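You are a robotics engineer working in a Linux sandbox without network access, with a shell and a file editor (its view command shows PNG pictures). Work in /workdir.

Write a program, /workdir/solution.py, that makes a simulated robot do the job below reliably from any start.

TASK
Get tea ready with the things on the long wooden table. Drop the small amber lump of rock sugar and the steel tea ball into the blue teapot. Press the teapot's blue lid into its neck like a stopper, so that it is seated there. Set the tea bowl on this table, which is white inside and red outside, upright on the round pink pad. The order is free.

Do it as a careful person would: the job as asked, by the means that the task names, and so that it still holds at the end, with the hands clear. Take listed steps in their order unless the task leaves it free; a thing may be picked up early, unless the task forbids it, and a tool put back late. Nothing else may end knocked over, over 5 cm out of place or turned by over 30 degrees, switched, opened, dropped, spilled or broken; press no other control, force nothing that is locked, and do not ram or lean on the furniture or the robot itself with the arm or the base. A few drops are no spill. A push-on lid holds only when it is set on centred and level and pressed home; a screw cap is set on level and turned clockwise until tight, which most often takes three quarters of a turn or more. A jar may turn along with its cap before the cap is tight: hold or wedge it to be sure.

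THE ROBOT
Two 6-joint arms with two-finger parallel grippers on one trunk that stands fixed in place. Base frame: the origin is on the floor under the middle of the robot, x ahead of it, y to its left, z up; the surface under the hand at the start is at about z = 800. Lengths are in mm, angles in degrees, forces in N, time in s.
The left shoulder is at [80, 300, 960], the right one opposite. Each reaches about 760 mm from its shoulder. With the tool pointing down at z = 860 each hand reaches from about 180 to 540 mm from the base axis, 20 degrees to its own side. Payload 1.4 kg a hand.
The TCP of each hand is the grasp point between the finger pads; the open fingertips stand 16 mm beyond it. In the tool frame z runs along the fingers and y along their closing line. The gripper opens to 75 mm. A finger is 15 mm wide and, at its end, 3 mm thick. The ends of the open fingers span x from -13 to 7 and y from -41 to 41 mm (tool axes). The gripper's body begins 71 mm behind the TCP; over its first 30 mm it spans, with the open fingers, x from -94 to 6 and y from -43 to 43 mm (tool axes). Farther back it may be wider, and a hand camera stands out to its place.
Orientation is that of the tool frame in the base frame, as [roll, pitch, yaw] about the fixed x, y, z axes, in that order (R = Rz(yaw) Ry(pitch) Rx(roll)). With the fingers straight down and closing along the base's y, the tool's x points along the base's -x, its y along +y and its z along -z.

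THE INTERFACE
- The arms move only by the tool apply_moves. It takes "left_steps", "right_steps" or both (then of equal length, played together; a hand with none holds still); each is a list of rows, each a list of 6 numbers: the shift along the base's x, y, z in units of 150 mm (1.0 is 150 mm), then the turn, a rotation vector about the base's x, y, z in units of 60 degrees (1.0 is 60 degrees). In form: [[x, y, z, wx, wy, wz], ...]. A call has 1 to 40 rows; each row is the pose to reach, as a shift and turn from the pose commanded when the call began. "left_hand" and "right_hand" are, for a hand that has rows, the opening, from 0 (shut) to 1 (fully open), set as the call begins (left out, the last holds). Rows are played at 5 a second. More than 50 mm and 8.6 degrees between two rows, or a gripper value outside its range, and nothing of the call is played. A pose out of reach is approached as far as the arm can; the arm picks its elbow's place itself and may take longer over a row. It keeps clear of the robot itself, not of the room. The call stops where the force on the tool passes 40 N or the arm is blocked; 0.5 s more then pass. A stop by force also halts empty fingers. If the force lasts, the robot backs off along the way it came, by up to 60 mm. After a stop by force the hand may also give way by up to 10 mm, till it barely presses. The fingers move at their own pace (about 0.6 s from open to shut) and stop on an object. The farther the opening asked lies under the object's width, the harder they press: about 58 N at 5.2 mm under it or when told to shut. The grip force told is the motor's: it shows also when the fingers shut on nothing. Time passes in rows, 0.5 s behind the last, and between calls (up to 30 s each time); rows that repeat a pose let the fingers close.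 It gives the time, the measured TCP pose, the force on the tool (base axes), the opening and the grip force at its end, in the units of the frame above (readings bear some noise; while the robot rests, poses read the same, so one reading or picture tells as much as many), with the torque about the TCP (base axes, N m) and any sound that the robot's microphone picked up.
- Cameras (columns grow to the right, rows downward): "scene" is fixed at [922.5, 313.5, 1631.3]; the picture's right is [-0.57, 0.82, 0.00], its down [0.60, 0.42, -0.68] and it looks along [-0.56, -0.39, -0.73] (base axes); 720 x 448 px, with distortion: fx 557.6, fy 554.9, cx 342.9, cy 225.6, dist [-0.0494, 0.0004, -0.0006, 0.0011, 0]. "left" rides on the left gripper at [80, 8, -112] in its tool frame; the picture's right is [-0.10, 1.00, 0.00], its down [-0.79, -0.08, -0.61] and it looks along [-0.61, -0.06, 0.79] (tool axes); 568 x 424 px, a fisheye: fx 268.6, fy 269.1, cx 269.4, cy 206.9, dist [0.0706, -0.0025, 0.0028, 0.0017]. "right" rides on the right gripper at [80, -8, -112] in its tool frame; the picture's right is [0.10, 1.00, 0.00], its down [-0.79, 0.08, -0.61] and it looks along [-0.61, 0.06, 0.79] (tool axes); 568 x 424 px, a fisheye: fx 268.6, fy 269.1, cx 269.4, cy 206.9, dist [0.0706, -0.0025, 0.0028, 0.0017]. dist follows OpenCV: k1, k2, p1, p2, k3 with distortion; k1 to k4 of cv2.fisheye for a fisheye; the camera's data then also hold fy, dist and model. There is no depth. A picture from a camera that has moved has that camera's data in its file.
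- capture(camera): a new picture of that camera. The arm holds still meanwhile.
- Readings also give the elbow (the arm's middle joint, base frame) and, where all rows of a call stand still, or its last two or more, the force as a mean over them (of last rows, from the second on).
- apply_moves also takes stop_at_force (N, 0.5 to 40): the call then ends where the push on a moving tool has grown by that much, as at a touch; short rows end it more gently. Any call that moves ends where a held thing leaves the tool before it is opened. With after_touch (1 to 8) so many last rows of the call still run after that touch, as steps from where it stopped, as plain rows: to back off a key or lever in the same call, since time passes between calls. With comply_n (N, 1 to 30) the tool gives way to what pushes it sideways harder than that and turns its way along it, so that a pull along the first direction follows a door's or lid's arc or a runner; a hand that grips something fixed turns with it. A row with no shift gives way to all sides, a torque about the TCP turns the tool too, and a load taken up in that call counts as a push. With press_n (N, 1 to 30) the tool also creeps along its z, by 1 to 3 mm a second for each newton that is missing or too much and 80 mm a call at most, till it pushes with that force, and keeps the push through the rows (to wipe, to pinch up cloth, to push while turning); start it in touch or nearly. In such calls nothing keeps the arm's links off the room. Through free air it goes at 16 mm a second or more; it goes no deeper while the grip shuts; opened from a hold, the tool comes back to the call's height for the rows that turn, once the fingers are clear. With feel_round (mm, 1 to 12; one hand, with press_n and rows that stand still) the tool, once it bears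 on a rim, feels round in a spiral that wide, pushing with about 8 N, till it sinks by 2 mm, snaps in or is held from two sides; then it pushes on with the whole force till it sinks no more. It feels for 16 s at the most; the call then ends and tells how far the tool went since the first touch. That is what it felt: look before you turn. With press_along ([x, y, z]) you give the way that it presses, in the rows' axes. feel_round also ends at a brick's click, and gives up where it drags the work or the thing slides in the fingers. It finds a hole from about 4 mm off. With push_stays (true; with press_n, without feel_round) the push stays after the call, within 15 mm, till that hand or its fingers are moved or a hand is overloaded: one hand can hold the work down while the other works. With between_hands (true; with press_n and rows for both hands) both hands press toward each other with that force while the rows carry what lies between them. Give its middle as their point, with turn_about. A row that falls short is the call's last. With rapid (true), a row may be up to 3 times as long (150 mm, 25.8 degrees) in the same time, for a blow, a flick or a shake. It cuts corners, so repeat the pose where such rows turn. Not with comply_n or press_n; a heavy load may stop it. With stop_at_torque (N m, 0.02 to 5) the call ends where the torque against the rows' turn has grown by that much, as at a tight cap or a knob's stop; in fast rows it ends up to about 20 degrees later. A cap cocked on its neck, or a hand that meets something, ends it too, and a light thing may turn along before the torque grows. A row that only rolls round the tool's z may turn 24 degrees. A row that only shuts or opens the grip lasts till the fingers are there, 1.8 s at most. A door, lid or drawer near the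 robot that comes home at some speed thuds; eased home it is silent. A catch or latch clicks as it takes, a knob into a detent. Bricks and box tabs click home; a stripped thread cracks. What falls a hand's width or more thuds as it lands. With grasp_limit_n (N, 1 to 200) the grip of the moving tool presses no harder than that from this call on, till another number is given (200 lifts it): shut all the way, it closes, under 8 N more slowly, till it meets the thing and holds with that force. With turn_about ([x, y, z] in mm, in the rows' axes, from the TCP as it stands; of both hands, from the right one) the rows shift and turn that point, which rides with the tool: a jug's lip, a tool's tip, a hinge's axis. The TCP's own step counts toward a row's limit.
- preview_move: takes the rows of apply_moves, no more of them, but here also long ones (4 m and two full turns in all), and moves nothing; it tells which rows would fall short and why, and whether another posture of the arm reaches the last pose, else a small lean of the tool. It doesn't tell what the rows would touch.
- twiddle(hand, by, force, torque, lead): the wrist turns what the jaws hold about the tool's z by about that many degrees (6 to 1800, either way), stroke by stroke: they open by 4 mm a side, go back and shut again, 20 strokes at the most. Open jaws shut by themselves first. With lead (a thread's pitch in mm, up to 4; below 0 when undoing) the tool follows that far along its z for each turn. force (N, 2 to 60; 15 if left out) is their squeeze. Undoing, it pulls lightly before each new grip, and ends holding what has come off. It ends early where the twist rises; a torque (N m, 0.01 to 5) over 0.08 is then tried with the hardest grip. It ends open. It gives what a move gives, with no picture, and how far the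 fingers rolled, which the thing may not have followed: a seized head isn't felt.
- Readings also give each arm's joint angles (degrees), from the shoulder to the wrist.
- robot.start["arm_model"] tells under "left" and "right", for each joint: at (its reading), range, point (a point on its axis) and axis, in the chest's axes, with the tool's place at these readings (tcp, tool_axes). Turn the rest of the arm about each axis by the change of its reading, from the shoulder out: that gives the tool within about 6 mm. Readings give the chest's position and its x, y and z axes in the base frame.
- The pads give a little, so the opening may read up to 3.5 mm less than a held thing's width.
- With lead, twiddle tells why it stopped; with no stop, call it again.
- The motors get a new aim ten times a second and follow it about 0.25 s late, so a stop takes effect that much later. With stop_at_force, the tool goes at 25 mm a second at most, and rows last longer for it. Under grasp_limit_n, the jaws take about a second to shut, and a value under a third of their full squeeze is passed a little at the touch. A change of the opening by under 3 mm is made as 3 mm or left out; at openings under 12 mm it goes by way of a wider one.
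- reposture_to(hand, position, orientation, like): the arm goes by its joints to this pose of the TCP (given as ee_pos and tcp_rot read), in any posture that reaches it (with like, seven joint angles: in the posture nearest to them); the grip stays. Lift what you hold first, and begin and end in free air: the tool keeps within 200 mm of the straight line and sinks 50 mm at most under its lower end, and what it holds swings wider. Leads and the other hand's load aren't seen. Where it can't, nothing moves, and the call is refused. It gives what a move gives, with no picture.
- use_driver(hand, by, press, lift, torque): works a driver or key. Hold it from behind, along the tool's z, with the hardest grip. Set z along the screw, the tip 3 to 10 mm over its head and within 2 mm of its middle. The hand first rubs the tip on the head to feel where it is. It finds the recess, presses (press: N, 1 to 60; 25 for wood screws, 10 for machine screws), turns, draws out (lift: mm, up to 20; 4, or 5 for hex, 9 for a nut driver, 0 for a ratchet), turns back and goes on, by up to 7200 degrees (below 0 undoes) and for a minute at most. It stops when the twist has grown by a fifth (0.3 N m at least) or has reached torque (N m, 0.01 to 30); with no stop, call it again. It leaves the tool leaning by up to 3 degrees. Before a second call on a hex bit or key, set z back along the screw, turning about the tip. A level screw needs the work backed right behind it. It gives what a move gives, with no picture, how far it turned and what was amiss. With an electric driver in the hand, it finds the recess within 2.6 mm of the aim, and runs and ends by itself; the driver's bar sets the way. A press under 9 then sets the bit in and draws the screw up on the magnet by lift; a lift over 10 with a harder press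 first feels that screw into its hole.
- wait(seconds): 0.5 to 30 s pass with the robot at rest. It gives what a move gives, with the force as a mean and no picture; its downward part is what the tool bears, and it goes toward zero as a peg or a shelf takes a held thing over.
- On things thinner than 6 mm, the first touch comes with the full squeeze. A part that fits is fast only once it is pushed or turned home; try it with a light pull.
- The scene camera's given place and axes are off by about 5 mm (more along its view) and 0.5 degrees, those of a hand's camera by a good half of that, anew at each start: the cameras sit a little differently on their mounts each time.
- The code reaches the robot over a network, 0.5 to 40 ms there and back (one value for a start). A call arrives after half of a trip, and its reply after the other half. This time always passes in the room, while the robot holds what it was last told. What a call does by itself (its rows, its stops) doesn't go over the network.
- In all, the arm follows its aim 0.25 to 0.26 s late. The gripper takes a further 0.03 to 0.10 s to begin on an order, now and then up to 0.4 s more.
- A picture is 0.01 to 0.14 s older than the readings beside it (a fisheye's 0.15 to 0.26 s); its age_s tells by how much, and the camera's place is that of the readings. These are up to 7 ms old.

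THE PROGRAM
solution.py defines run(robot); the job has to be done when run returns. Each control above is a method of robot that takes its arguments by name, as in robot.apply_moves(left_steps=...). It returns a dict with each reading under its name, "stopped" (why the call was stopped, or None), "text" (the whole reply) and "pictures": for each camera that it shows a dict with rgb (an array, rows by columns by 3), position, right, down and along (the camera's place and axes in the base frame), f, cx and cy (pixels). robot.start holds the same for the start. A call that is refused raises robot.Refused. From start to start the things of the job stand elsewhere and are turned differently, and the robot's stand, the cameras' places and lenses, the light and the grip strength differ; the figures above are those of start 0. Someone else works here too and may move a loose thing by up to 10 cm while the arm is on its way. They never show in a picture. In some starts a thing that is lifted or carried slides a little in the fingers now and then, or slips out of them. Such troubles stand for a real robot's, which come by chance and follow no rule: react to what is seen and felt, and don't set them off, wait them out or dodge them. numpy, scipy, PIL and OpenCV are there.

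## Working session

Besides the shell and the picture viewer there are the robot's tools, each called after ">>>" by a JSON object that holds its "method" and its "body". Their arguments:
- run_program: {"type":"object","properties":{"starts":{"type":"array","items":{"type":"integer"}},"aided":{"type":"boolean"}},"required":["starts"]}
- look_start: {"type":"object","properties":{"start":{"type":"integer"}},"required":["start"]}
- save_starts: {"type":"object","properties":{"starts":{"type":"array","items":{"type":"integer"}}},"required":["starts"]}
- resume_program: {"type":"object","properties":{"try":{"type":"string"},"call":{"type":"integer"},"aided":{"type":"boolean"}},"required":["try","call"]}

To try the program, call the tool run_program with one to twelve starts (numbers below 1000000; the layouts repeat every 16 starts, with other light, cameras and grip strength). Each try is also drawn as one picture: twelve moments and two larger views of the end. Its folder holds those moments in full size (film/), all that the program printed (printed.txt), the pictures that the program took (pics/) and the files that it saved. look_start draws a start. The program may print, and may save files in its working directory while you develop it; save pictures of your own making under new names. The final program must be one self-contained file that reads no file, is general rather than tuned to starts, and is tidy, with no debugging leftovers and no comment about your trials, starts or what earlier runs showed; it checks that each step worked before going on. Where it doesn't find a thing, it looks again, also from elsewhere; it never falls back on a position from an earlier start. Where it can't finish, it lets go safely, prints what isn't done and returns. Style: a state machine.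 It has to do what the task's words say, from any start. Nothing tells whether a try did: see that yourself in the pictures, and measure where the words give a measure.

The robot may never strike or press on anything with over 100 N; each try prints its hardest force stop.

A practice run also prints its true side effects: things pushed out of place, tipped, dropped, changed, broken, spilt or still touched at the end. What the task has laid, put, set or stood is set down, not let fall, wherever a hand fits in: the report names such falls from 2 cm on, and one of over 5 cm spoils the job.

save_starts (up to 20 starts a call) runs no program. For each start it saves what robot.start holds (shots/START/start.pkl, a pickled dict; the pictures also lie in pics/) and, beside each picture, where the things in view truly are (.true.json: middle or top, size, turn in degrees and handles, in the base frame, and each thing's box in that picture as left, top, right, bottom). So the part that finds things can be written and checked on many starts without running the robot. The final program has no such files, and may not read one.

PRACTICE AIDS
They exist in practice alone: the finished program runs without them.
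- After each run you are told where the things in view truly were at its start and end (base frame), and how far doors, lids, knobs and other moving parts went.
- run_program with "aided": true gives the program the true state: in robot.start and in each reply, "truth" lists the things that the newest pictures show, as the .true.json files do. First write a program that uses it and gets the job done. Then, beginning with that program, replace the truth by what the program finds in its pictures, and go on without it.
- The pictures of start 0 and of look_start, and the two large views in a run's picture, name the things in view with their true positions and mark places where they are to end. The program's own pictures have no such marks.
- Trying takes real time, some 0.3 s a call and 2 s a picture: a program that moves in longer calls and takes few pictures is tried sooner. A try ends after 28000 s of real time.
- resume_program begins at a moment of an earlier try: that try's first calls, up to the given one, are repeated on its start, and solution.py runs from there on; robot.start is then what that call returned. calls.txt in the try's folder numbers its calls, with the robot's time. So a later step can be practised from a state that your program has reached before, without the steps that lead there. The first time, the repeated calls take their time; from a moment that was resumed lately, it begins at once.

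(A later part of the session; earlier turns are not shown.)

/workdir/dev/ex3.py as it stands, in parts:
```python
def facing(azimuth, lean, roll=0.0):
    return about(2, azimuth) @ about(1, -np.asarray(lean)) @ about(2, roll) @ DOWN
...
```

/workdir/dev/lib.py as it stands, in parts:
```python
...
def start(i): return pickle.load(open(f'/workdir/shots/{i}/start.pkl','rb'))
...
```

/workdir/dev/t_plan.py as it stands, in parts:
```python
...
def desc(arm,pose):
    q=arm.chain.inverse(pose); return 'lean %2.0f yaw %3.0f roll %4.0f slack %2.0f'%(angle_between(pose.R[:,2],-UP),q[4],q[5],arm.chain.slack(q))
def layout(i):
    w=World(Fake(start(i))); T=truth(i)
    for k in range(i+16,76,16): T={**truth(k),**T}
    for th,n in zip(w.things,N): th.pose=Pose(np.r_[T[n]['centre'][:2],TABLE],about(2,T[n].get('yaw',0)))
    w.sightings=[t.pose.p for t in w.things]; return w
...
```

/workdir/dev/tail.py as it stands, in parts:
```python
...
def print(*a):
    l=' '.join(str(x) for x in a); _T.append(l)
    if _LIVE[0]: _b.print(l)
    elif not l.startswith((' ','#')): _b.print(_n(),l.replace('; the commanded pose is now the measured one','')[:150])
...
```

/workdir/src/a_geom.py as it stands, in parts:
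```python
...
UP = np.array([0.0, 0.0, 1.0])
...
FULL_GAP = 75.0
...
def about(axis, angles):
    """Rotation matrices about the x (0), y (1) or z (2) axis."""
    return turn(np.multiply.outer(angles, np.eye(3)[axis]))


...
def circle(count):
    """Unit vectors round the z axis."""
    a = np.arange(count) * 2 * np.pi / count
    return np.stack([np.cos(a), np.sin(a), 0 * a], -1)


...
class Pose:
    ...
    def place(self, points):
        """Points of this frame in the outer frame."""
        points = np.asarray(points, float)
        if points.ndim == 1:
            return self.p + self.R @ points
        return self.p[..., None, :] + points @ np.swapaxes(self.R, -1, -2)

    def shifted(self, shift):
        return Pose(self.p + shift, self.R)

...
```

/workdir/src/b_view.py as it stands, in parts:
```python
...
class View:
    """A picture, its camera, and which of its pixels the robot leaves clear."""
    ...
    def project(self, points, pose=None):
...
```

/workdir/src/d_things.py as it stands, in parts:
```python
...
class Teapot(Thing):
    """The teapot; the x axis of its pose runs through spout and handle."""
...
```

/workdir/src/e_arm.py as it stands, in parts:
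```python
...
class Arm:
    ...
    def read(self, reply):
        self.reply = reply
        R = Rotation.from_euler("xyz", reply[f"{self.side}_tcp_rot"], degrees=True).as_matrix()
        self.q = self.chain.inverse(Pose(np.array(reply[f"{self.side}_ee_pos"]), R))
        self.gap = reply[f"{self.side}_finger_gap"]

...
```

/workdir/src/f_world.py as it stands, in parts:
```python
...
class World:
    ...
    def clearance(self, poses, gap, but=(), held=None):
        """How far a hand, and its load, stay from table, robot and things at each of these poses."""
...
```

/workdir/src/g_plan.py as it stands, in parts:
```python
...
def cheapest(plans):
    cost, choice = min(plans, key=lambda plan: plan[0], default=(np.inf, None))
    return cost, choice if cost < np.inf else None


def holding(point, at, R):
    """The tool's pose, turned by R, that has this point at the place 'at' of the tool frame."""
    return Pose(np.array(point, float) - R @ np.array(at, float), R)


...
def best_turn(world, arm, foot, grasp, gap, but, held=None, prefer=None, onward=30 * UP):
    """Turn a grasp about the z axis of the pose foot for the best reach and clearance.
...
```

View /workdir/pics/m.png

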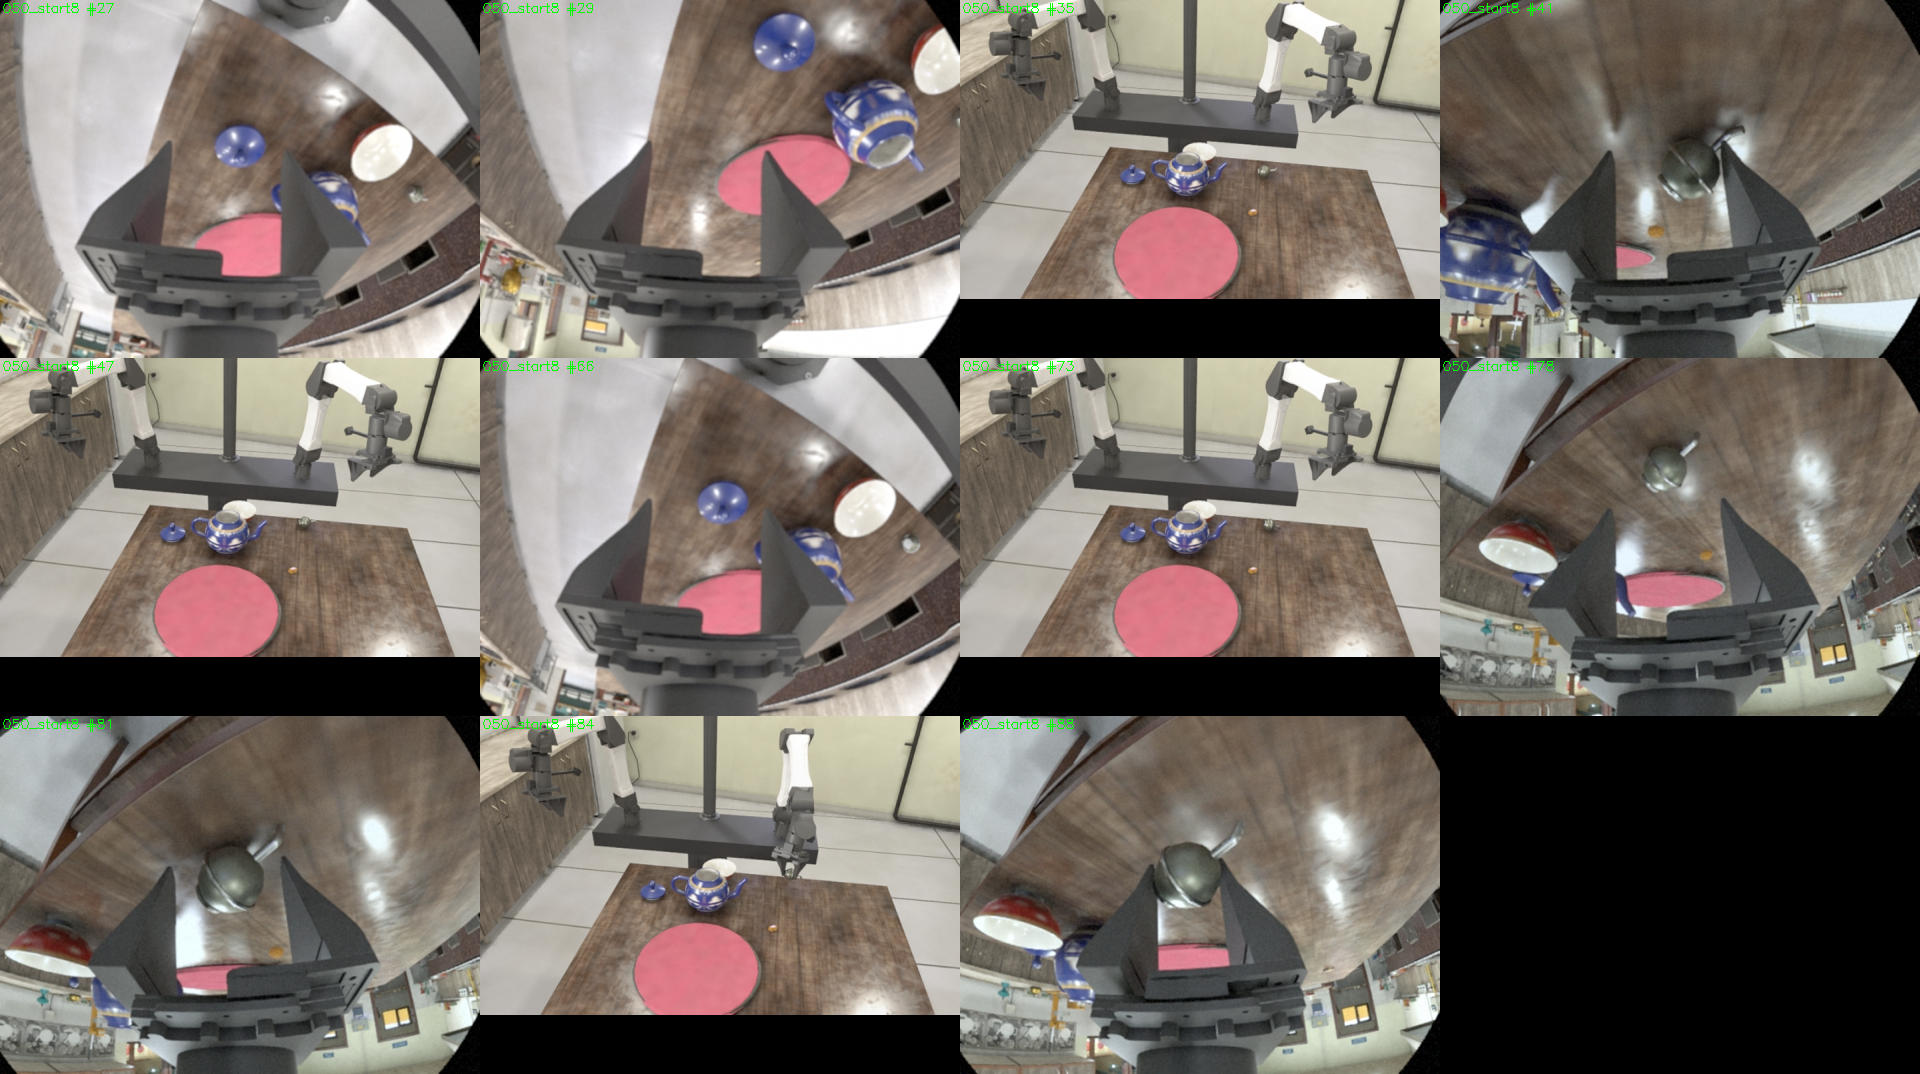

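```bash
cd /workdir && cat src/b_view.py; cat dev/base.py; cat dev/t_plan.py; cat dev/replay.py
```

```text
# ---------------------------------------------------------------------------------------------
# Pictures
# ---------------------------------------------------------------------------------------------

def sample(image, uv):
    """The image's values at pixel positions; 0 outside it."""
    flat = np.asarray(uv, np.float32).reshape(-1, 2)
    count = len(flat)
    padded = np.resize(flat, (count // 1024 + 1, 1024, 2)) if count else np.zeros((1, 1, 2), np.float32)
    return cv2.remap(image, padded, None, cv2.INTER_LINEAR).ravel()[:count].reshape(uv.shape[:-1])


class View:
    """A picture, its camera, and which of its pixels the robot leaves clear."""

    def __init__(self, picture):
        self.rgb = np.asarray(picture["rgb"], np.float32)
        axes = np.array([picture["right"], picture["down"], picture["along"]], float).T
        self.given = Pose(np.array(picture["position"], float), turn(turn_of(axes)))
        self.pose = self.given
        self.focal = np.array([picture["f"], picture.get("fy", picture["f"])])
        self.centre = np.array([picture["cx"], picture["cy"]])
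        self.dist = np.array(picture.get("dist", np.zeros(5)), float)
        self.fisheye = picture.get("model") == "fisheye"
        self.clear = np.zeros(self.rgb.shape[:2], np.float32)
        self.clear[2:-2, 2:-2] = 1
        if self.fisheye:
            rows, columns = np.indices(self.clear.shape)
            self.clear[np.hypot(columns - self.centre[0], rows - self.centre[1]) > 1.13 * self.focal[0]] = 0
        self.maps = {}

    def project(self, points, pose=None):
        pose = pose or self.pose
        x, y, z = np.moveaxis((points - pose.p) @ pose.R, -1, 0)
        k = self.dist
        if self.fisheye:
            r = np.hypot(x, y) + 1e-9
            angle = np.minimum(np.arctan2(r, z), 1.45)
            s = angle * angle
            gain = angle * (1 + s * (k[0] + s * (k[1] + s * (k[2] + s * k[3])))) / r
            u, v = x * gain, y * gain
        else:
            z = np.maximum(z, 0.6 * np.hypot(x, y) + 1e-6)
            x, y = x / z, y / z
            s = x * x + y * y
            gain = 1 + s * (k[0] + s * (k[1] + s * k[4]))
            u = x * gain + 2 * k[2] * x * y + k[3] * (s + 2 * x * x)
            v = y * gain + 2 * k[3] * x * y + k[2] * (s + 2 * y * y)
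        return np.stack([u, v], -1) * self.focal + self.centre

    def pixel_size(self, points):
        """The width of a pixel at these points."""
        return length(points - self.pose.p) / self.focal[0]

    def without(self, bodies, clear=None, border=3):
        """The clear pixels, less those that show any of these convex bodies."""
        clear = (self.clear if clear is None else clear).copy()
        for points in bodies:
            if ((points - self.pose.p) @ self.pose.R[:, 2]).max() > 0:
                hull = cv2.convexHull(np.round(self.project(points)).astype(np.int32))
                cv2.fillConvexPoly(clear, hull, 0)
                cv2.polylines(clear, [hull], True, 0, 2 * border + 1)
        return clear

    def logs(self):
        """Logarithms of red over green, blue over green, and of the brightness."""
        if "logs" not in self.maps:
            r, g, b = np.moveaxis(np.log(cv2.GaussianBlur(self.rgb, (0, 0), 1.1) + 4), -1, 0)
            self.maps["logs"] = (r - g, b - g, (r + g + b) / 3)
        return self.maps["logs"]

    def likeness(self, colour):
        """How much each pixel looks like the colour; a step of 1 is a full edge."""
        if colour not in self.maps:
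            red, blue, light = self.logs()
            self.maps[colour] = np.float32({
                "blue": lambda: ramp(blue - red, -0.03, 0.3),
                "pink": lambda: ramp(red, 0.38, 0.55) * ramp(blue, -0.2, -0.05),
                "amber": lambda: ramp(-blue, 0.3, 0.55) * ramp(red, 0.08, 0.2) * ramp(-red, -0.75, -0.6),
                "white": lambda: np.maximum(light - np.abs(red) - np.abs(blue), 3.9) / 0.8,
                "steel": lambda: ramp(-red - 0.6 * blue + 0.42 * self.patch("pink"), -0.13, 0.08),
                "finger": lambda: -(red - blue) / 0.25 - light / 0.8,
            }[colour]())
        return self.maps[colour]

    def patch(self, colour):
        """1 within the largest patch of the colour, whatever lies on it, and 0 elsewhere."""
        coloured, area = np.uint8(self.likeness(colour) > 0.5), np.zeros_like(self.clear)
        borders = cv2.findContours(coloured, cv2.RETR_EXTERNAL, cv2.CHAIN_APPROX_SIMPLE)[0]
        if borders:
            cv2.fillConvexPoly(area, cv2.convexHull(max(borders, key=cv2.contourArea)), 1)
        return cv2.erode(area, np.ones((7, 7)))

    def contrast(self, colour):
        """A linear mix of the channels that falls by about 1 from the colour to the table."""
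        if (colour,) not in self.maps:
            mix = {"blue": (-1 / 60, 0, 1 / 60), "pink": (1 / 80, -1 / 80, 0), "white": (0, 0, 1 / 80),
                   "unblue": (1 / 60, 0, -1 / 60), "amber": (1 / 90, 1 / 90, -1 / 45)}.get(colour)
            self.maps[colour,] = (self.likeness(colour) if mix is None else
                                  cv2.GaussianBlur(self.rgb @ np.float32(mix), (0, 0), 0.7))
        return self.maps[colour,]


def outward(uv):
    """Outward normals of closed outlines whose points run against the clock, seen from the camera."""
    tangent = unit(np.roll(uv, -1, -2) - np.roll(uv, 1, -2))
    return np.stack([-tangent[..., 1], tangent[..., 0]], -1)


def find_edges(image, clear, uv, normals, reach):
    """For each point, the offset along its normal to where the image falls most, and that fall."""
    offsets = np.arange(-reach - 1.5, reach + 1.51, 0.5)
    line = uv[:, None] + normals[:, None] * offsets[:, None]
    profile, free = sample(image, line), sample(clear, line) > 0.99
    fall = (profile[:, :-4] - profile[:, 4:]) * (free[:, :-4] & free[:, 4:])
    offsets = offsets[2:-2]
    best = np.argmax((fall * (1 - 0.4 * (offsets / (reach + 1)) ** 2))[:, 1:-1], 1) + 1
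    rows = np.arange(len(uv))
    before, peak, after = fall[rows, best - 1], fall[rows, best], fall[rows, best + 1]
    fine = np.clip(0.25 * (before - after) / np.minimum(before - 2 * peak + after, -1e-6), -0.5, 0.5)
    return offsets[best] + fine, peak * (peak >= np.maximum(before, after))


def fit_edges(predict, spread, reaches, tolerance=1.5, weakest=0.1):
    """Fit a model's parameters, which start at 0 with this spread, to edges in pictures.

    predict(x) lists (image, clear, points, normals, usable) for each outline.  Returns the
    parameters, the share of the usable points that lie on an edge, and how many were usable.
    """
    spread = np.array(spread, float)
    x = np.zeros(len(spread))
    for reach in reaches:
        outlines = predict(x)
        uv, normals = (np.vstack([o[i] for o in outlines]) for i in (2, 3))
        usable = np.concatenate([o[4] & (sample(o[1], o[2]) > 0.99) for o in outlines])
        offset, fall = np.hstack([find_edges(*o[:4], reach) for o in outlines])
        slopes = np.stack([np.sum((np.vstack([o[2] for o in predict(x + d)]) - uv) * normals, -1)
                           for d in 0.02 * np.diag(spread)], -1) / 0.02
        trust = usable * ramp(fall, weakest / 2, weakest * 2) / 0.8 ** 2
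        step = np.zeros(len(x))
        for scale in np.geomspace(reach, max(0.5, reach / 6), 6):
            weight = trust / (1 + ((offset - slopes @ step) / scale) ** 2)
            step = np.linalg.solve((slopes.T * weight) @ slopes + np.eye(len(x)),
                                   (slopes.T * weight) @ offset - x / spread)
        x = x + step * spread
    on_edge = usable & (fall > weakest) & (np.abs(offset - slopes @ step) < tolerance)
    return x, on_edge.sum() / max(usable.sum(), 1), int(usable.sum())


import sys,pickle,json,glob,time; sys.path.insert(0,'/workdir/dev')
for _f in sorted(glob.glob('/workdir/src/[a-z]_*.py')): exec(compile(open(_f).read(),_f,'exec'))
from mont import montage
from lib import start,truth
np.set_printoptions(suppress=True,linewidth=200,precision=2)
def rd(o,s): return Pose(np.array(o[s+'_ee_pos']),Rotation.from_euler('xyz',o[s+'_tcp_rot'],degrees=True).as_matrix())
def bgr(v,g=0.7): return (255*(v.rgb/255)**g).astype(np.uint8)[...,::-1].copy()

from replay import load_log
NAMES={'pad':'quilted pot pad','teapot':'teapot','tea bowl':'tea bowl','lid':'teapot lid','sugar':'rock sugar lump','tea ball':'filled tea ball'}
def cached(run):
    V=pickle.load(open(run+'/views.pkl','rb')); L=load_log(run); T={}
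    for i,(n,k,o) in enumerate(L):
        for c,p in o.get('pictures',{}).items(): T[p['file'].split('/')[-1]]={t['name']:t for t in o.get('truth',[])}
    for d in V: d['truth']=T[d['pic']['file'].split('/')[-1]]; d['run']=run.split('/')[-1]
    return V
def view_of(d):
    v=View(dict(d['pic'],rgb=cv2.imread(d['pic']['file'])[...,::-1])); v.pose=Pose(*d['pose']); sh=v.clear.shape
    v.clear=np.float32(np.unpackbits(d['clear'])[:sh[0]*sh[1]].reshape(sh)); v.past_hand=np.float32(np.unpackbits(d['past'])[:sh[0]*sh[1]].reshape(sh)); return v
def world_of(d):
    w=World.__new__(World); w.sightings=[]; w.things=tea_things(); w.pad,w.pot,w.bowl,w.lid,w.sugar,w.ball=w.things
    for t in w.things: t.pose=Pose(*d['things'][t.name]) if t.name in d['things'] else None
    w.by={t.name:t for t in w.things}; return w
def draw(v,thing,pose,im=None,col=(0,255,0),Z=1):
    im=cv2.resize(bgr(v),None,fx=Z,fy=Z,interpolation=cv2.INTER_CUBIC) if im is None else im
    for o in thing.outlines:
        P=o.points(pose,v.pose.p,60)
        for u,s in zip(v.project(P),np.broadcast_to(o.shown(pose,v.pose.p,P),60)):
            if s: cv2.circle(im,tuple(np.round((u+.5)*Z-.5).astype(int)),1 if Z>1 else 0,col,-1)
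    return im
def crop(im,v,p,half,Z=1):
    u=(v.project(p)*Z).astype(int); h=int(half/v.pixel_size(p)*Z); return cv2.getRectSubPix(im,(2*h,2*h),tuple(map(float,u)))
exec(open('/workdir/dev/base.py').read())
N=['quilted pot pad','teapot','tea bowl','teapot lid','rock sugar lump','filled tea ball']
class Fake:
    def __init__(s,st): s.start=st
def desc(arm,pose):
    q=arm.chain.inverse(pose); return 'lean %2.0f yaw %3.0f roll %4.0f slack %2.0f'%(angle_between(pose.R[:,2],-UP),q[4],q[5],arm.chain.slack(q))
def layout(i):
    w=World(Fake(start(i))); T=truth(i)
    for k in range(i+16,76,16): T={**truth(k),**T}
    for th,n in zip(w.things,N): th.pose=Pose(np.r_[T[n]['centre'][:2],TABLE],about(2,T[n].get('yaw',0)))
    w.sightings=[t.pose.p for t in w.things]; return w
def go(w,i,only=None):
    for th in (w.ball,w.sugar,w.lid,w.bowl):
        t0=time.time()
        if not only or th.name in only:
            ch=plan_pick(w,th)[1]
            if ch is None: print(i,'nopick',th.pose.p); continue
            arm,pose=ch
            held=pose.inverse()@th.pose
            c,p2=plan_delivery(w,arm,th,held); tag=''
            if p2 is None: c,p2=plan_parking(w,arm,th,held); tag='PARK'
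            end=(p2@held).place([0,0,th.outlines[0].height if th in (w.ball,w.sugar) else 0])
            print(i,'%-8s'%th.name,arm.side[0],desc(arm,pose),'room %3.0f'%w.clearance(pose[None],th.opening,(th,))[0],'| cost %.1f'%c,desc(arm,p2),(end-(w.pad if th is w.bowl else w.pot).pose.p).round(0),tag,'%.1fs'%(time.time()-t0),flush=True)
        if th is w.lid: th.pose=Pose(w.pot.seat,np.eye(3))
        elif th is not w.bowl: th.pose=None
if __name__=='__main__':
    for i in map(int,sys.argv[1:]): go(layout(i),i)
# replays a logged run offline with the present src (or the run's own solution.py with own=True)
import sys,os,glob,pickle,cv2,numpy as np
class Stop(BaseException): pass
def load_log(run):
    L=pickle.load(open(run+'/log.pkl','rb')); pics=[f for f in sorted(glob.glob(run+'/pics/*.png'),key=lambda f:int(os.path.basename(f).split('_')[0])) if not os.path.basename(f).startswith('000')]
    for c,p in L[0][2]['pictures'].items(): p['file']=f'{run}/pics/000_{c}.png'
    it=iter(pics)
    for n,k,o in L[1:]:
        for c,p in o.get('pictures',{}).items(): p['file']=next(it)
    return L
def with_rgb(o):
    o=dict(o); o['pictures']={c:dict(p,rgb=cv2.imread(p['file'])[...,::-1].copy()) for c,p in o.get('pictures',{}).items()}; return o
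class Replay:
    replay=1
    class Refused(Exception): pass
    def __init__(s,run,until=None): s.L=load_log(run); s.i=0; s.start=with_rgb(s.L[0][2]); s.until=until or len(s.L)-1
    def __getattr__(s,n):
        def g(**k):
            if s.i>=s.until: raise Stop()
            s.i+=1
            if s.L[s.i][0]!=n or s.L[s.i][1].get('camera')!=k.get('camera'): print('DIVERGED at',s.i,n,s.L[s.i][0]); raise Stop()
            return with_rgb(s.L[s.i][2])
        return g
def replay(run,until=None,own=False,quiet=False,patch=None):
    G={'__name__':'sol'}
    files=[run+'/solution.py'] if own else sorted(glob.glob('/workdir/src/[a-z]_*.py'))+['/workdir/dev/tail.py']
    for f in files: exec(compile(open(f).read(),f,'exec'),G)
    if quiet: G['print']=lambda *a,**k:None
    if patch: patch(G)
    try: G['run'](Replay(run,until))
    except Stop: pass
    return G,G['_R'][-1]
if __name__=='__main__':
    replay(sys.argv[1],int(sys.argv[2]) if len(sys.argv)>2 else None)
```

```bash
cd /workdir && cat src/c_atlas.py
```

```text
# ---------------------------------------------------------------------------------------------
# The hands' true poses, from the table's grain
# ---------------------------------------------------------------------------------------------

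FINGER_OUTLINE = np.array([[-42.5, -0.2, -38.0], [-14.0, -0.2, 0.0], [1.0, -0.2, 15.5], [4.8, -0.2, 16.0],
                           [4.8, 3.0, 16.0], [6.0, 4.9, -5.0], [6.0, 18.7, -42.0]])


def fit_mount(views, mount, gap):
    """The camera's pose in the tool frame, from the outlines of the open fingers."""
    ends = FINGER_OUTLINE + [0, gap / 2, 0]
    line = np.vstack([np.linspace(a, b, int(length(b - a) / 2) + 1, endpoint=False)
                      for a, b in zip(ends, ends[1:])])
    usable = np.r_[False, np.ones(len(line) - 2, bool), False]

    def predict(x):
        outlines = [views[0].project(points, mount.moved(x)) for points in (line[::-1], line * [1, -1, 1])]
        return [(view.contrast("finger"), np.ones_like(view.clear), uv, outward(uv), usable)
                for view in views for uv in outlines]

    x, share, _ = fit_edges(predict, [2.0] * 3 + [0.2] * 3, (14, 8, 4, 3), weakest=0.2)
    return mount.moved(x) if share > 0.3 else mount


class Linkage:
    """How an arm's true joints differ from the read ones: by offsets and by sag under weight."""

    SPREAD = np.array([1.0, 1.0, 1.0, 2.5, 2.5, 2.5, 0.06, 0.1, 0.4, 0.4, 1.0, 1.0, 2.0])

    def __init__(self, chain, mount):
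        self.chain, self.mount = chain, mount
        self.errors = np.zeros(len(self.SPREAD))
        self.anchor = None

    def bend(self, q):
        return self.errors[:6] + np.r_[0, self.errors[6:10] * self.chain.weight_torques(q)[1:5], 0]

    def modelled(self, q):
        return self.chain.forward(q + self.bend(q)).shifted(self.errors[10:])

    def slopes(self, q):
        """How the camera's pose changes with the errors."""
        tool, points, axes = self.chain.skeleton(q + self.bend(q))
        joints = np.vstack([np.radians(np.cross(axes, tool.place(self.mount.p) - points)).T, axes.T])
        return np.hstack([joints, (joints * self.chain.weight_torques(q))[:, 1:5], np.eye(6)[:, :3]])

    def rest(self, q):
        """What the last picture showed beyond the model; it fades with the distance from there."""
        if self.anchor is None:
            return np.zeros(6)
        return self.anchor[1] * np.exp(-np.sum((q - self.anchor[0]) ** 2) / 40.0 ** 2)

    def true_pose(self, q):
        return self.modelled(q).moved(self.rest(q))

    def rough_joints(self, poses):
        """About the joint readings for each of a stack of poses."""
        q = self.chain.inverse(poses)
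        return q - self.bend(q[np.argmax(self.chain.slack(q))])

    def joints(self, pose):
        """The joint readings at which the tool truly has this pose, or is as near to it as it gets."""
        q = self.chain.inverse(pose, 12)
        for _ in range(2):
            q = self.chain.inverse(pose.moved(-self.rest(q)).shifted(-self.errors[10:]), 12) - self.bend(q)
        return self.chain.confined(q)


def table_slopes(eye, points):
    """How the places that a camera sees on the table change with its pose."""
    ray = points - eye
    motions = np.concatenate([np.broadcast_to(np.eye(3), (len(ray), 3, 3)),
                              np.radians(np.cross(np.eye(3), ray[:, None]))], 1)
    return np.swapaxes(motions[..., :2] - motions[..., 2:] * (ray[:, :2] / ray[:, 2:])[:, None], 1, 2)


class Grain:
    """The wood grain in a view, laid out on the table's plane."""

    CORNER, CELL, SHAPE = np.array([190.0, -720.0]), 1.5, (512, 960)

    def __init__(self, view):
        self.view, self.pose = view, view.pose
        points = self.points(np.moveaxis(np.indices(np.array(self.SHAPE) // 4), 0, -1) * 4 + 1.5)
        uv = view.project(points)
        blur = view.pixel_size(points) * length(points - view.pose.p) / max(view.pose.p[2] - TABLE, 1)
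        red, blue, light = view.logs()
        usable = (sample(view.clear, uv) > 0.99) & (blur < 6)
        woody = usable & (np.abs(sample(red, uv) - 0.24) < 0.16) & (np.abs(sample(blue, uv) + 0.2) < 0.25)
        usual = [np.median(sample(m, uv[woody])) if woody.any() else 9 for m in (red, blue, light)]
        wood = np.uint8((np.abs(red - usual[0]) < 0.17) & (np.abs(blue - usual[1]) < 0.25)
                        & (np.abs(light - usual[2] + 0.1) < 0.8))
        wood = cv2.erode(cv2.morphologyEx(wood, cv2.MORPH_CLOSE, np.ones((3, 3))), np.ones((7, 7)))
        uv = cv2.resize(np.float32(uv), self.SHAPE[::-1])
        mask = np.float32(cv2.remap(wood * view.clear, uv, None, cv2.INTER_NEAREST)
                          * cv2.resize(np.float32(usable), self.SHAPE[::-1]) > 0.99)

        def smooth(image, cells):
            return (cv2.GaussianBlur(image * mask, (0, 0), cells)
                    / (cv2.GaussianBlur(mask, (0, 0), cells) + 1e-4))

        shade = cv2.remap(light, uv, None, cv2.INTER_LINEAR)
        detail = smooth(shade, 0.7) - smooth(shade, 6)
        self.texture = np.float16(mask * detail / np.sqrt(smooth(detail ** 2, 8) + 1e-4))
        self.mask = mask > 0

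    def points(self, cells):
        return np.concatenate([self.CORNER + cells * self.CELL, np.full_like(cells[..., :1], TABLE)], -1)

    def now(self, points):
        """Where these points of the layout lie by the view's present pose."""
        pose = self.view.pose
        ray = (points - self.pose.p) @ self.pose.R @ pose.R.T
        return pose.p + ray * (TABLE - pose.p[2]) / np.minimum(ray[:, 2:], -1)

    def compare(self, other, shrink, half, reach):
        """Places on the table, and how well the grain there fits the other's for each small shift."""
        mine, theirs, both = (cv2.resize(np.float32(a), None, fx=1 / shrink, fy=1 / shrink,
                                         interpolation=cv2.INTER_AREA)
                              for a in (self.texture, other.texture, self.mask & other.mask))
        shared = cv2.blur(both, (2 * half + 1,) * 2)
        edge = half + reach
        cells = [(i, j) for i in range(edge, mine.shape[0] - edge, half)
                 for j in range(edge, mine.shape[1] - edge, half) if shared[i, j] > 0.65]
        fits = [cv2.matchTemplate(theirs[i - edge:i + edge + 1, j - edge:j + edge + 1],
                                  mine[i - half:i + half + 1, j - half:j + half + 1], cv2.TM_CCORR_NORMED)
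                for i, j in cells]
        return (self.points((np.reshape(cells, (-1, 2)) + 0.5) * shrink - 0.5),
                np.reshape(fits, (-1, 2 * reach + 1, 2 * reach + 1)))

    def matches(self, other):
        """Pairs of places that show the same grain, and the uncertainty of each along x and y."""
        reach, found = 4, []
        for point, fit in zip(*self.compare(other, 1, 13, reach)):
            i, j = np.unravel_index(fit.argmax(), fit.shape)
            if fit[i, j] > 0.5 and 0 < min(i, j) and max(i, j) < 2 * reach:
                before, after = fit[[i - 1, i], [j, j - 1]], fit[[i + 1, i], [j, j + 1]]
                sharpness = 2 * fit[i, j] - before - after + 1e-4
                shift = (np.array([i, j]) - reach + 0.5 * (after - before) / sharpness) * self.CELL
                doubt = self.CELL * np.sqrt((1.02 - fit[i, j]) / sharpness / 8) + 0.4
                found.append(np.r_[point, point[:2] + shift, TABLE, doubt])
        return np.split(np.reshape(found, (-1, 8)), (3, 6), 1)


class Atlas:
    """A running estimate of all the cameras' poses and of both arms' errors."""

    SCENE_SPREAD = np.array([4.0] * 3 + [0.4] * 3)
    MODEL_SPREAD = np.array([1.3] * 3 + [0.3] * 3)
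    FIRST_KEPT, MOST_KEPT = 7, 20

    def __init__(self, scene, linkages):
        self.scene, self.linkages = scene, linkages
        self.grains = [Grain(scene)]
        self.first = len(Linkage.SPREAD) * len(linkages)
        self.information = np.diag(np.r_[np.tile(Linkage.SPREAD, len(linkages)), self.SCENE_SPREAD] ** -2)
        self.random = np.random.default_rng(0)

    def columns(self, index):
        return self.first + 6 * index + np.arange(6)

    def shift(self, step):
        for linkage, part in zip(self.linkages, np.split(step[:self.first], len(self.linkages))):
            linkage.errors = linkage.errors + part
        for grain, part in zip(self.grains, step[self.first:].reshape(-1, 6)):
            grain.view.pose = grain.view.pose.moved(part)

    def equations(self, linkage, q, pairs, scale):
        """Normal equations for the newest view, and how many of its matches agree with them."""
        view, own = self.grains[-1].view, self.columns(len(self.grains) - 1)
        size = len(Linkage.SPREAD)
        miss = (linkage.modelled(q) @ linkage.mount).step_to(view.pose)
        terms = [(np.r_[own, self.linkages.index(linkage) * size + np.arange(size)],
                  np.hstack([np.eye(6), -linkage.slopes(q)]), miss, self.MODEL_SPREAD ** -2)]
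        agreeing = 0
        for index, mine, theirs, doubt in pairs:
            other = self.grains[index]
            a, b = self.grains[-1].now(mine), other.now(theirs)
            miss = (a - b)[:, :2]
            off = length(miss / doubt)
            slopes = np.concatenate([table_slopes(view.pose.p, b), -table_slopes(other.view.pose.p, b)], -1)
            weight = 0.3 / doubt ** 2 / (1 + (off[:, None] / scale) ** 2)
            terms.append((np.r_[own, self.columns(index)], slopes.reshape(-1, 12), miss.ravel(), weight.ravel()))
            agreeing += np.sum(off < 1.5)
        matrix, pull = np.zeros_like(self.information), np.zeros(len(self.information))
        for columns, slopes, miss, weight in terms:
            matrix[np.ix_(columns, columns)] += (slopes.T * weight) @ slopes
            pull[columns] -= (slopes.T * weight) @ miss
        return matrix, pull, agreeing

    def neighbours(self):
        """The scene's grain and the earlier ones that share most of the newest."""
        newest = self.grains[-1].mask[::8, ::8]
        shared = [np.sum(newest & grain.mask[::8, ::8]) for grain in self.grains[1:-1]]
        return [0] + [i + 1 for i in np.argsort(shared)[::-1][:3] if shared[i] > 20]

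    def rough_step(self, covariance):
        """The change of the newest view's pose, within its uncertainty, at which its grain fits best."""
        grain, reach, cell = self.grains[-1], 15, 2 * Grain.CELL
        places, fits = (np.concatenate(part) for part in zip(
            *(grain.compare(self.grains[i], 2, 10, reach) for i in self.neighbours())))
        if len(places) < 4:
            return np.zeros(6)
        sheet = np.float32(np.pad(np.maximum(fits, 0) ** 2, ((0, 0), (1, 1), (1, 1)))).reshape(-1, 2 * reach + 3)
        slopes, prior = table_slopes(grain.pose.p, places) / cell, np.linalg.inv(covariance)
        mean, spread = np.zeros(6), 1.5 * covariance
        for count in (4000, 1500, 1000, 600, 600, 600):
            steps = self.random.multivariate_normal(mean, spread, count)
            cells = (np.float32(steps) @ np.float32(slopes).reshape(-1, 6).T).reshape(count, -1, 2)
            cells = np.clip(cells, -reach - 1, reach + 1) + reach + 1
            cells[..., 0] += np.arange(len(places)) * (2 * reach + 3)
            score = sample(sheet, cells[..., ::-1]).sum(1) - 0.08 * np.sum(steps @ prior * steps, 1)
            best = steps[np.argsort(score)[-25:]]
            mean, spread = best[-8:].mean(0), 1.2 * np.cov(best.T) + 1e-4 * np.eye(6)
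        return mean

    def solve(self, linkage, q, pairs, drift):
        """Solve with these matches; drift sums up how far the estimate has moved."""
        for scale in (4, 2, 1, 1):
            matrix, pull, agreeing = self.equations(linkage, q, pairs, scale)
            step = np.linalg.solve(self.information + matrix, pull - self.information @ drift)
            self.shift(step)
            drift += step
        return matrix, agreeing

    def prune(self):
        """Keep the first and the latest views only, with what the others have told."""
        for grain in self.grains:
            grain.view.maps.clear()
        if len(self.grains) >= self.MOST_KEPT:
            gone = self.columns(self.FIRST_KEPT)
            told = self.information[gone]
            reduced = self.information - told.T @ np.linalg.solve(told[:, gone], told)
            self.information = np.delete(np.delete(reduced, gone, 0), gone, 1)
            del self.grains[self.FIRST_KEPT]

    def add(self, view, linkage, q):
        """Give a hand camera's view its true pose; by the arm's model alone if too few matches agree."""
        self.prune()
        view.pose = linkage.modelled(q) @ linkage.mount
        self.information = np.pad(self.information, (0, 6))
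        self.grains.append(Grain(view))
        matrix = self.equations(linkage, q, [], 1)[0]
        covariance = np.linalg.inv(self.information + matrix)[-6:, -6:]
        drift = np.zeros(len(self.information))
        for _ in range(3):
            step = self.rough_step(covariance)
            view.pose = view.pose.moved(step)
            self.grains[-1] = Grain(view)
            if length(step[:3]) + 4 * length(step[3:]) < 6:
                break
        pairs = [(i, *self.grains[-1].matches(self.grains[i])) for i in self.neighbours()]
        matrix, agreeing = self.solve(linkage, q, pairs, drift)
        if agreeing < max(8, 0.4 * sum(len(pair[1]) for pair in pairs)):
            matrix = self.solve(linkage, q, [], drift)[0]
        self.information += matrix
        self.grains[-1] = Grain(view)
        linkage.anchor = (q, linkage.modelled(q).step_to(view.pose @ linkage.mount.inverse()))
```

```bash
cd /workdir && cp -r src old/src_ctx9_begin && cat > /tmp/pk.py <<'EOF'
exec(open('/workdir/dev/t_plan.py').read().split("if __name__")[0])
def plan_peek(world, arm,H=170):
    plans = []
    for lean, aside in itertools.product((-20, -10, 0), range(-30, 31, 15)):
        eye = holding((-25-lean, 0, Teapot.RIM + H), arm.linkage.mount.p, facing(0, lean) @ about(0, aside))
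        cost, pose = best_turn(world, arm, world.pot.pose, eye, FULL_GAP, ())
        plans.append((cost + (aside/30)**2, (pose,lean,aside)))
    return cheapest(plans)
for i in range(16):
    w=layout(i); st=start(i); p0=w.pot.pose
    for sh in ([0,0,0],[90,0,0]):
      w.pot.pose=p0.shifted(np.array(sh))
      for arm in w.arms:
        t=time.time(); c,ch=plan_peek(w,arm)
        if ch is None: print(i,sh[0],arm.side,'none'); continue
        pose,lean,aside=ch; v=View(st['pictures'][arm.side]); v.pose=pose@arm.linkage.mount
        uv=v.project(w.pot.pose.place(circle(16)*34+116*UP))
        print(i,sh[0],arm.side,w.pot.pose.p[:2],'cost %.1f'%c,lean,aside,desc(arm,pose),'room %.0f'%w.clearance(pose[None],75)[0],uv.min(0).round(),uv.max(0).round(),'%.1fs'%(time.time()-t))
EOF
python3 /tmp/pk.py
```

```text
0 0 left [492.  55.] cost 1.5 -10 -15 lean 18 yaw  -6 roll  104 slack 14 room 22 [150.  53.] [261. 163.] 0.1s
0 0 right [492.  55.] cost 2.4 -20 15 lean 25 yaw  15 roll -110 slack  8 room 16 [272.  86.] [379. 193.] 0.1s
0 90 left [582.  55.] cost 3.1 -10 -30 lean 31 yaw   1 roll  112 slack  6 room 23 [80. 70.] [192. 183.] 0.0s
0 90 right none
1 0 left [ 470. -130.] cost 4.1 -20 -30 lean 36 yaw -10 roll  111 slack  7 room 15 [ 92. 103.] [203. 215.] 0.0s
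1 0 right [ 470. -130.] cost 1.3 -10 15 lean 18 yaw  10 roll  -90 slack 23 room 21 [278.  53.] [388. 163.] 0.1s
1 90 left none
1 90 right [ 560. -130.] cost 1.9 -20 15 lean 25 yaw  17 roll -103 slack 15 room 16 [272.  86.] [380. 194.] 0.1s
2 0 left [ 466. -118.] cost 3.3 -20 -30 lean 36 yaw -13 roll  108 slack 10 room 15 [ 92. 103.] [202. 214.] 0.0s
2 0 right [ 466. -118.] cost 1.3 -10 15 lean 18 yaw  10 roll  -92 slack 23 room 21 [279.  54.] [388. 162.] 0.1s
2 90 left none
2 90 right [ 556. -118.] cost 1.9 -20 15 lean 25 yaw  16 roll -106 slack 12 room 15 [272.  86.] [381. 194.] 0.1s
3 0 left [446.  46.] cost 1.4 -10 -15 lean 18 yaw  -9 roll   96 slack 22 room 22 [151.  53.] [261. 163.] 0.1s
3 0 right [446.  46.] cost 1.7 -10 15 lean 18 yaw   5 roll -108 slack 10 room 21 [279.  54.] [388. 163.] 0.1s
3 90 left [536.  46.] cost 2.0 -20 -15 lean 25 yaw -16 roll  105 slack 13 room 16 [159.  86.] [267. 194.] 0.1s
3 90 right [536.  46.] cost 3.4 -20 30 lean 36 yaw  11 roll -110 slack  8 room 15 [337. 104.] [447. 215.] 0.0s
4 0 left none
4 0 right [ 520. -254.] cost 1.4 -10 15 lean 18 yaw  10 roll  -92 slack 21 room 21 [278.  53.] [387. 162.] 0.1s
4 90 left none
4 90 right [ 610. -254.] cost 2.2 -20 15 lean 25 yaw  15 roll -108 slack 10 room 15 [271.  85.] [380. 194.] 0.1s
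5 0 left [420.  29.] cost 1.3 -10 -15 lean 18 yaw -10 roll   91 slack 22 room 22 [151.  53.] [260. 163.] 0.1s
5 0 right [420.  29.] cost 1.5 -10 15 lean 18 yaw   7 roll -102 slack 16 room 21 [277.  53.] [387. 162.] 0.1s
5 90 left [510.  29.] cost 1.8 -20 -15 lean 25 yaw -16 roll  106 slack 12 room 16 [158.  86.] [267. 194.] 0.1s
5 90 right [510.  29.] cost 2.4 -10 30 lean 31 yaw   2 roll -106 slack 12 room 22 [346.  71.] [458. 183.] 0.1s
6 0 left [435. 153.] cost 1.1 0 -15 lean 15 yaw  -3 roll   78 slack 24 room 34 [142.  19.] [255. 130.] 0.1s
6 0 right [435. 153.] cost 3.7 -20 30 lean 36 yaw   9 roll -113 slack  5 room 15 [336. 103.] [447. 215.] 0.0s
6 90 left [525. 153.] cost 1.5 -10 -15 lean 18 yaw  -7 roll  100 slack 18 room 21 [151.  54.] [260. 162.] 0.1s
6 90 right none
7 0 left [420. 193.] cost 1.0 0 -15 lean 15 yaw  -4 roll   73 slack 26 room 34 [143.  19.] [255. 130.] 0.1s
7 0 right [420. 193.] cost 18.4 -20 30 lean 36 yaw   9 roll -114 slack  4 room 15 [336. 103.] [446. 214.] 0.0s
7 90 left [510. 193.] cost 1.4 -10 -15 lean 18 yaw  -9 roll   95 slack 21 room 21 [151.  53.] [261. 163.] 0.1s
7 90 right none
8 0 left [470.  75.] cost 1.4 -10 -15 lean 18 yaw  -9 roll   94 slack 21 room 21 [152.  53.] [261. 162.] 0.1s
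8 0 right [470.  75.] cost 2.3 -20 15 lean 25 yaw  15 roll -111 slack  7 room 15 [273.  86.] [380. 194.] 0.1s
8 90 left [560.  75.] cost 2.0 -20 -15 lean 25 yaw -15 roll  108 slack 10 room 15 [159.  85.] [267. 194.] 0.1s
8 90 right none
9 0 left [420.  69.] cost 1.3 -10 -15 lean 18 yaw -11 roll   89 slack 25 room 21 [151.  53.] [260. 162.] 0.1s
9 0 right [420.  69.] cost 1.7 -10 15 lean 18 yaw   6 roll -104 slack 14 room 21 [278.  53.] [387. 162.] 0.1s
9 90 left [510.  69.] cost 1.6 -10 -15 lean 18 yaw  -7 roll  103 slack 15 room 21 [151.  53.] [260. 162.] 0.1s
9 90 right [510.  69.] cost 3.1 -20 30 lean 36 yaw  13 roll -108 slack 10 room 15 [336. 104.] [446. 215.] 0.0s
10 0 left [436. 133.] cost 1.2 0 -15 lean 15 yaw  -2 roll   84 slack 24 room 35 [144.  19.] [256. 130.] 0.1s
10 0 right [436. 133.] cost 2.9 -20 30 lean 36 yaw  14 roll -106 slack 12 room 15 [336. 103.] [447. 215.] 0.0s
10 90 left [526. 133.] cost 1.5 -10 -15 lean 18 yaw  -7 roll  102 slack 16 room 22 [152.  54.] [261. 162.] 0.1s
10 90 right none
11 0 left [420.  95.] cost 1.2 0 -15 lean 15 yaw  -2 roll   81 slack 23 room 34 [143.  19.] [255. 130.] 0.1s
11 0 right [420.  95.] cost 1.9 -20 15 lean 25 yaw  17 roll -104 slack 14 room 15 [272.  86.] [379. 194.] 0.1s
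11 90 left [510.  95.] cost 1.5 -10 -15 lean 18 yaw  -8 roll  100 slack 18 room 22 [151.  54.] [260. 162.] 0.1s
11 90 right [510.  95.] cost 8.3 -20 30 lean 36 yaw  10 roll -111 slack  7 room 15 [335. 104.] [446. 216.] 0.0s
12 0 left [520. 187.] cost 1.4 -10 -15 lean 18 yaw  -8 roll  100 slack 18 room 21 [151.  53.] [261. 163.] 0.1s
12 0 right none
12 90 left [610. 187.] cost 2.5 -10 -30 lean 31 yaw  -2 roll  106 slack 12 room 23 [81. 71.] [193. 183.] 0.1s
12 90 right none
13 0 left [ 482. -121.] cost 6.7 -20 -30 lean 36 yaw  -8 roll  115 slack  3 room 15 [ 92. 103.] [203. 215.] 0.0s
13 0 right [ 482. -121.] cost 1.4 -10 15 lean 18 yaw  10 roll  -92 slack 21 room 21 [277.  53.] [387. 162.] 0.1s
13 90 left none
13 90 right [ 572. -121.] cost 2.0 -20 15 lean 25 yaw  16 roll -105 slack 13 room 15 [272.  87.] [379. 194.] 0.1s
14 0 left [481.  79.] cost 1.4 -10 -15 lean 18 yaw  -8 roll   99 slack 19 room 21 [151.  53.] [261. 162.] 0.1s
14 0 right [481.  79.] cost 2.5 -10 30 lean 31 yaw   1 roll -108 slack 10 room 22 [347.  71.] [459. 184.] 0.1s
14 90 left [571.  79.] cost 2.4 -10 -30 lean 31 yaw  -1 roll  107 slack 11 room 22 [80. 70.] [193. 184.] 0.1s
14 90 right none
15 0 left [420. 122.] cost 1.1 0 -15 lean 15 yaw  -3 roll   79 slack 24 room 33 [143.  19.] [255. 130.] 0.1s
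15 0 right [420. 122.] cost 2.3 -20 15 lean 25 yaw  15 roll -108 slack 10 room 14 [272.  85.] [380. 194.] 0.1s
15 90 left [510. 122.] cost 1.5 -10 -15 lean 18 yaw  -7 roll  103 slack 15 room 21 [151.  53.] [261. 162.] 0.1s
15 90 right none
```

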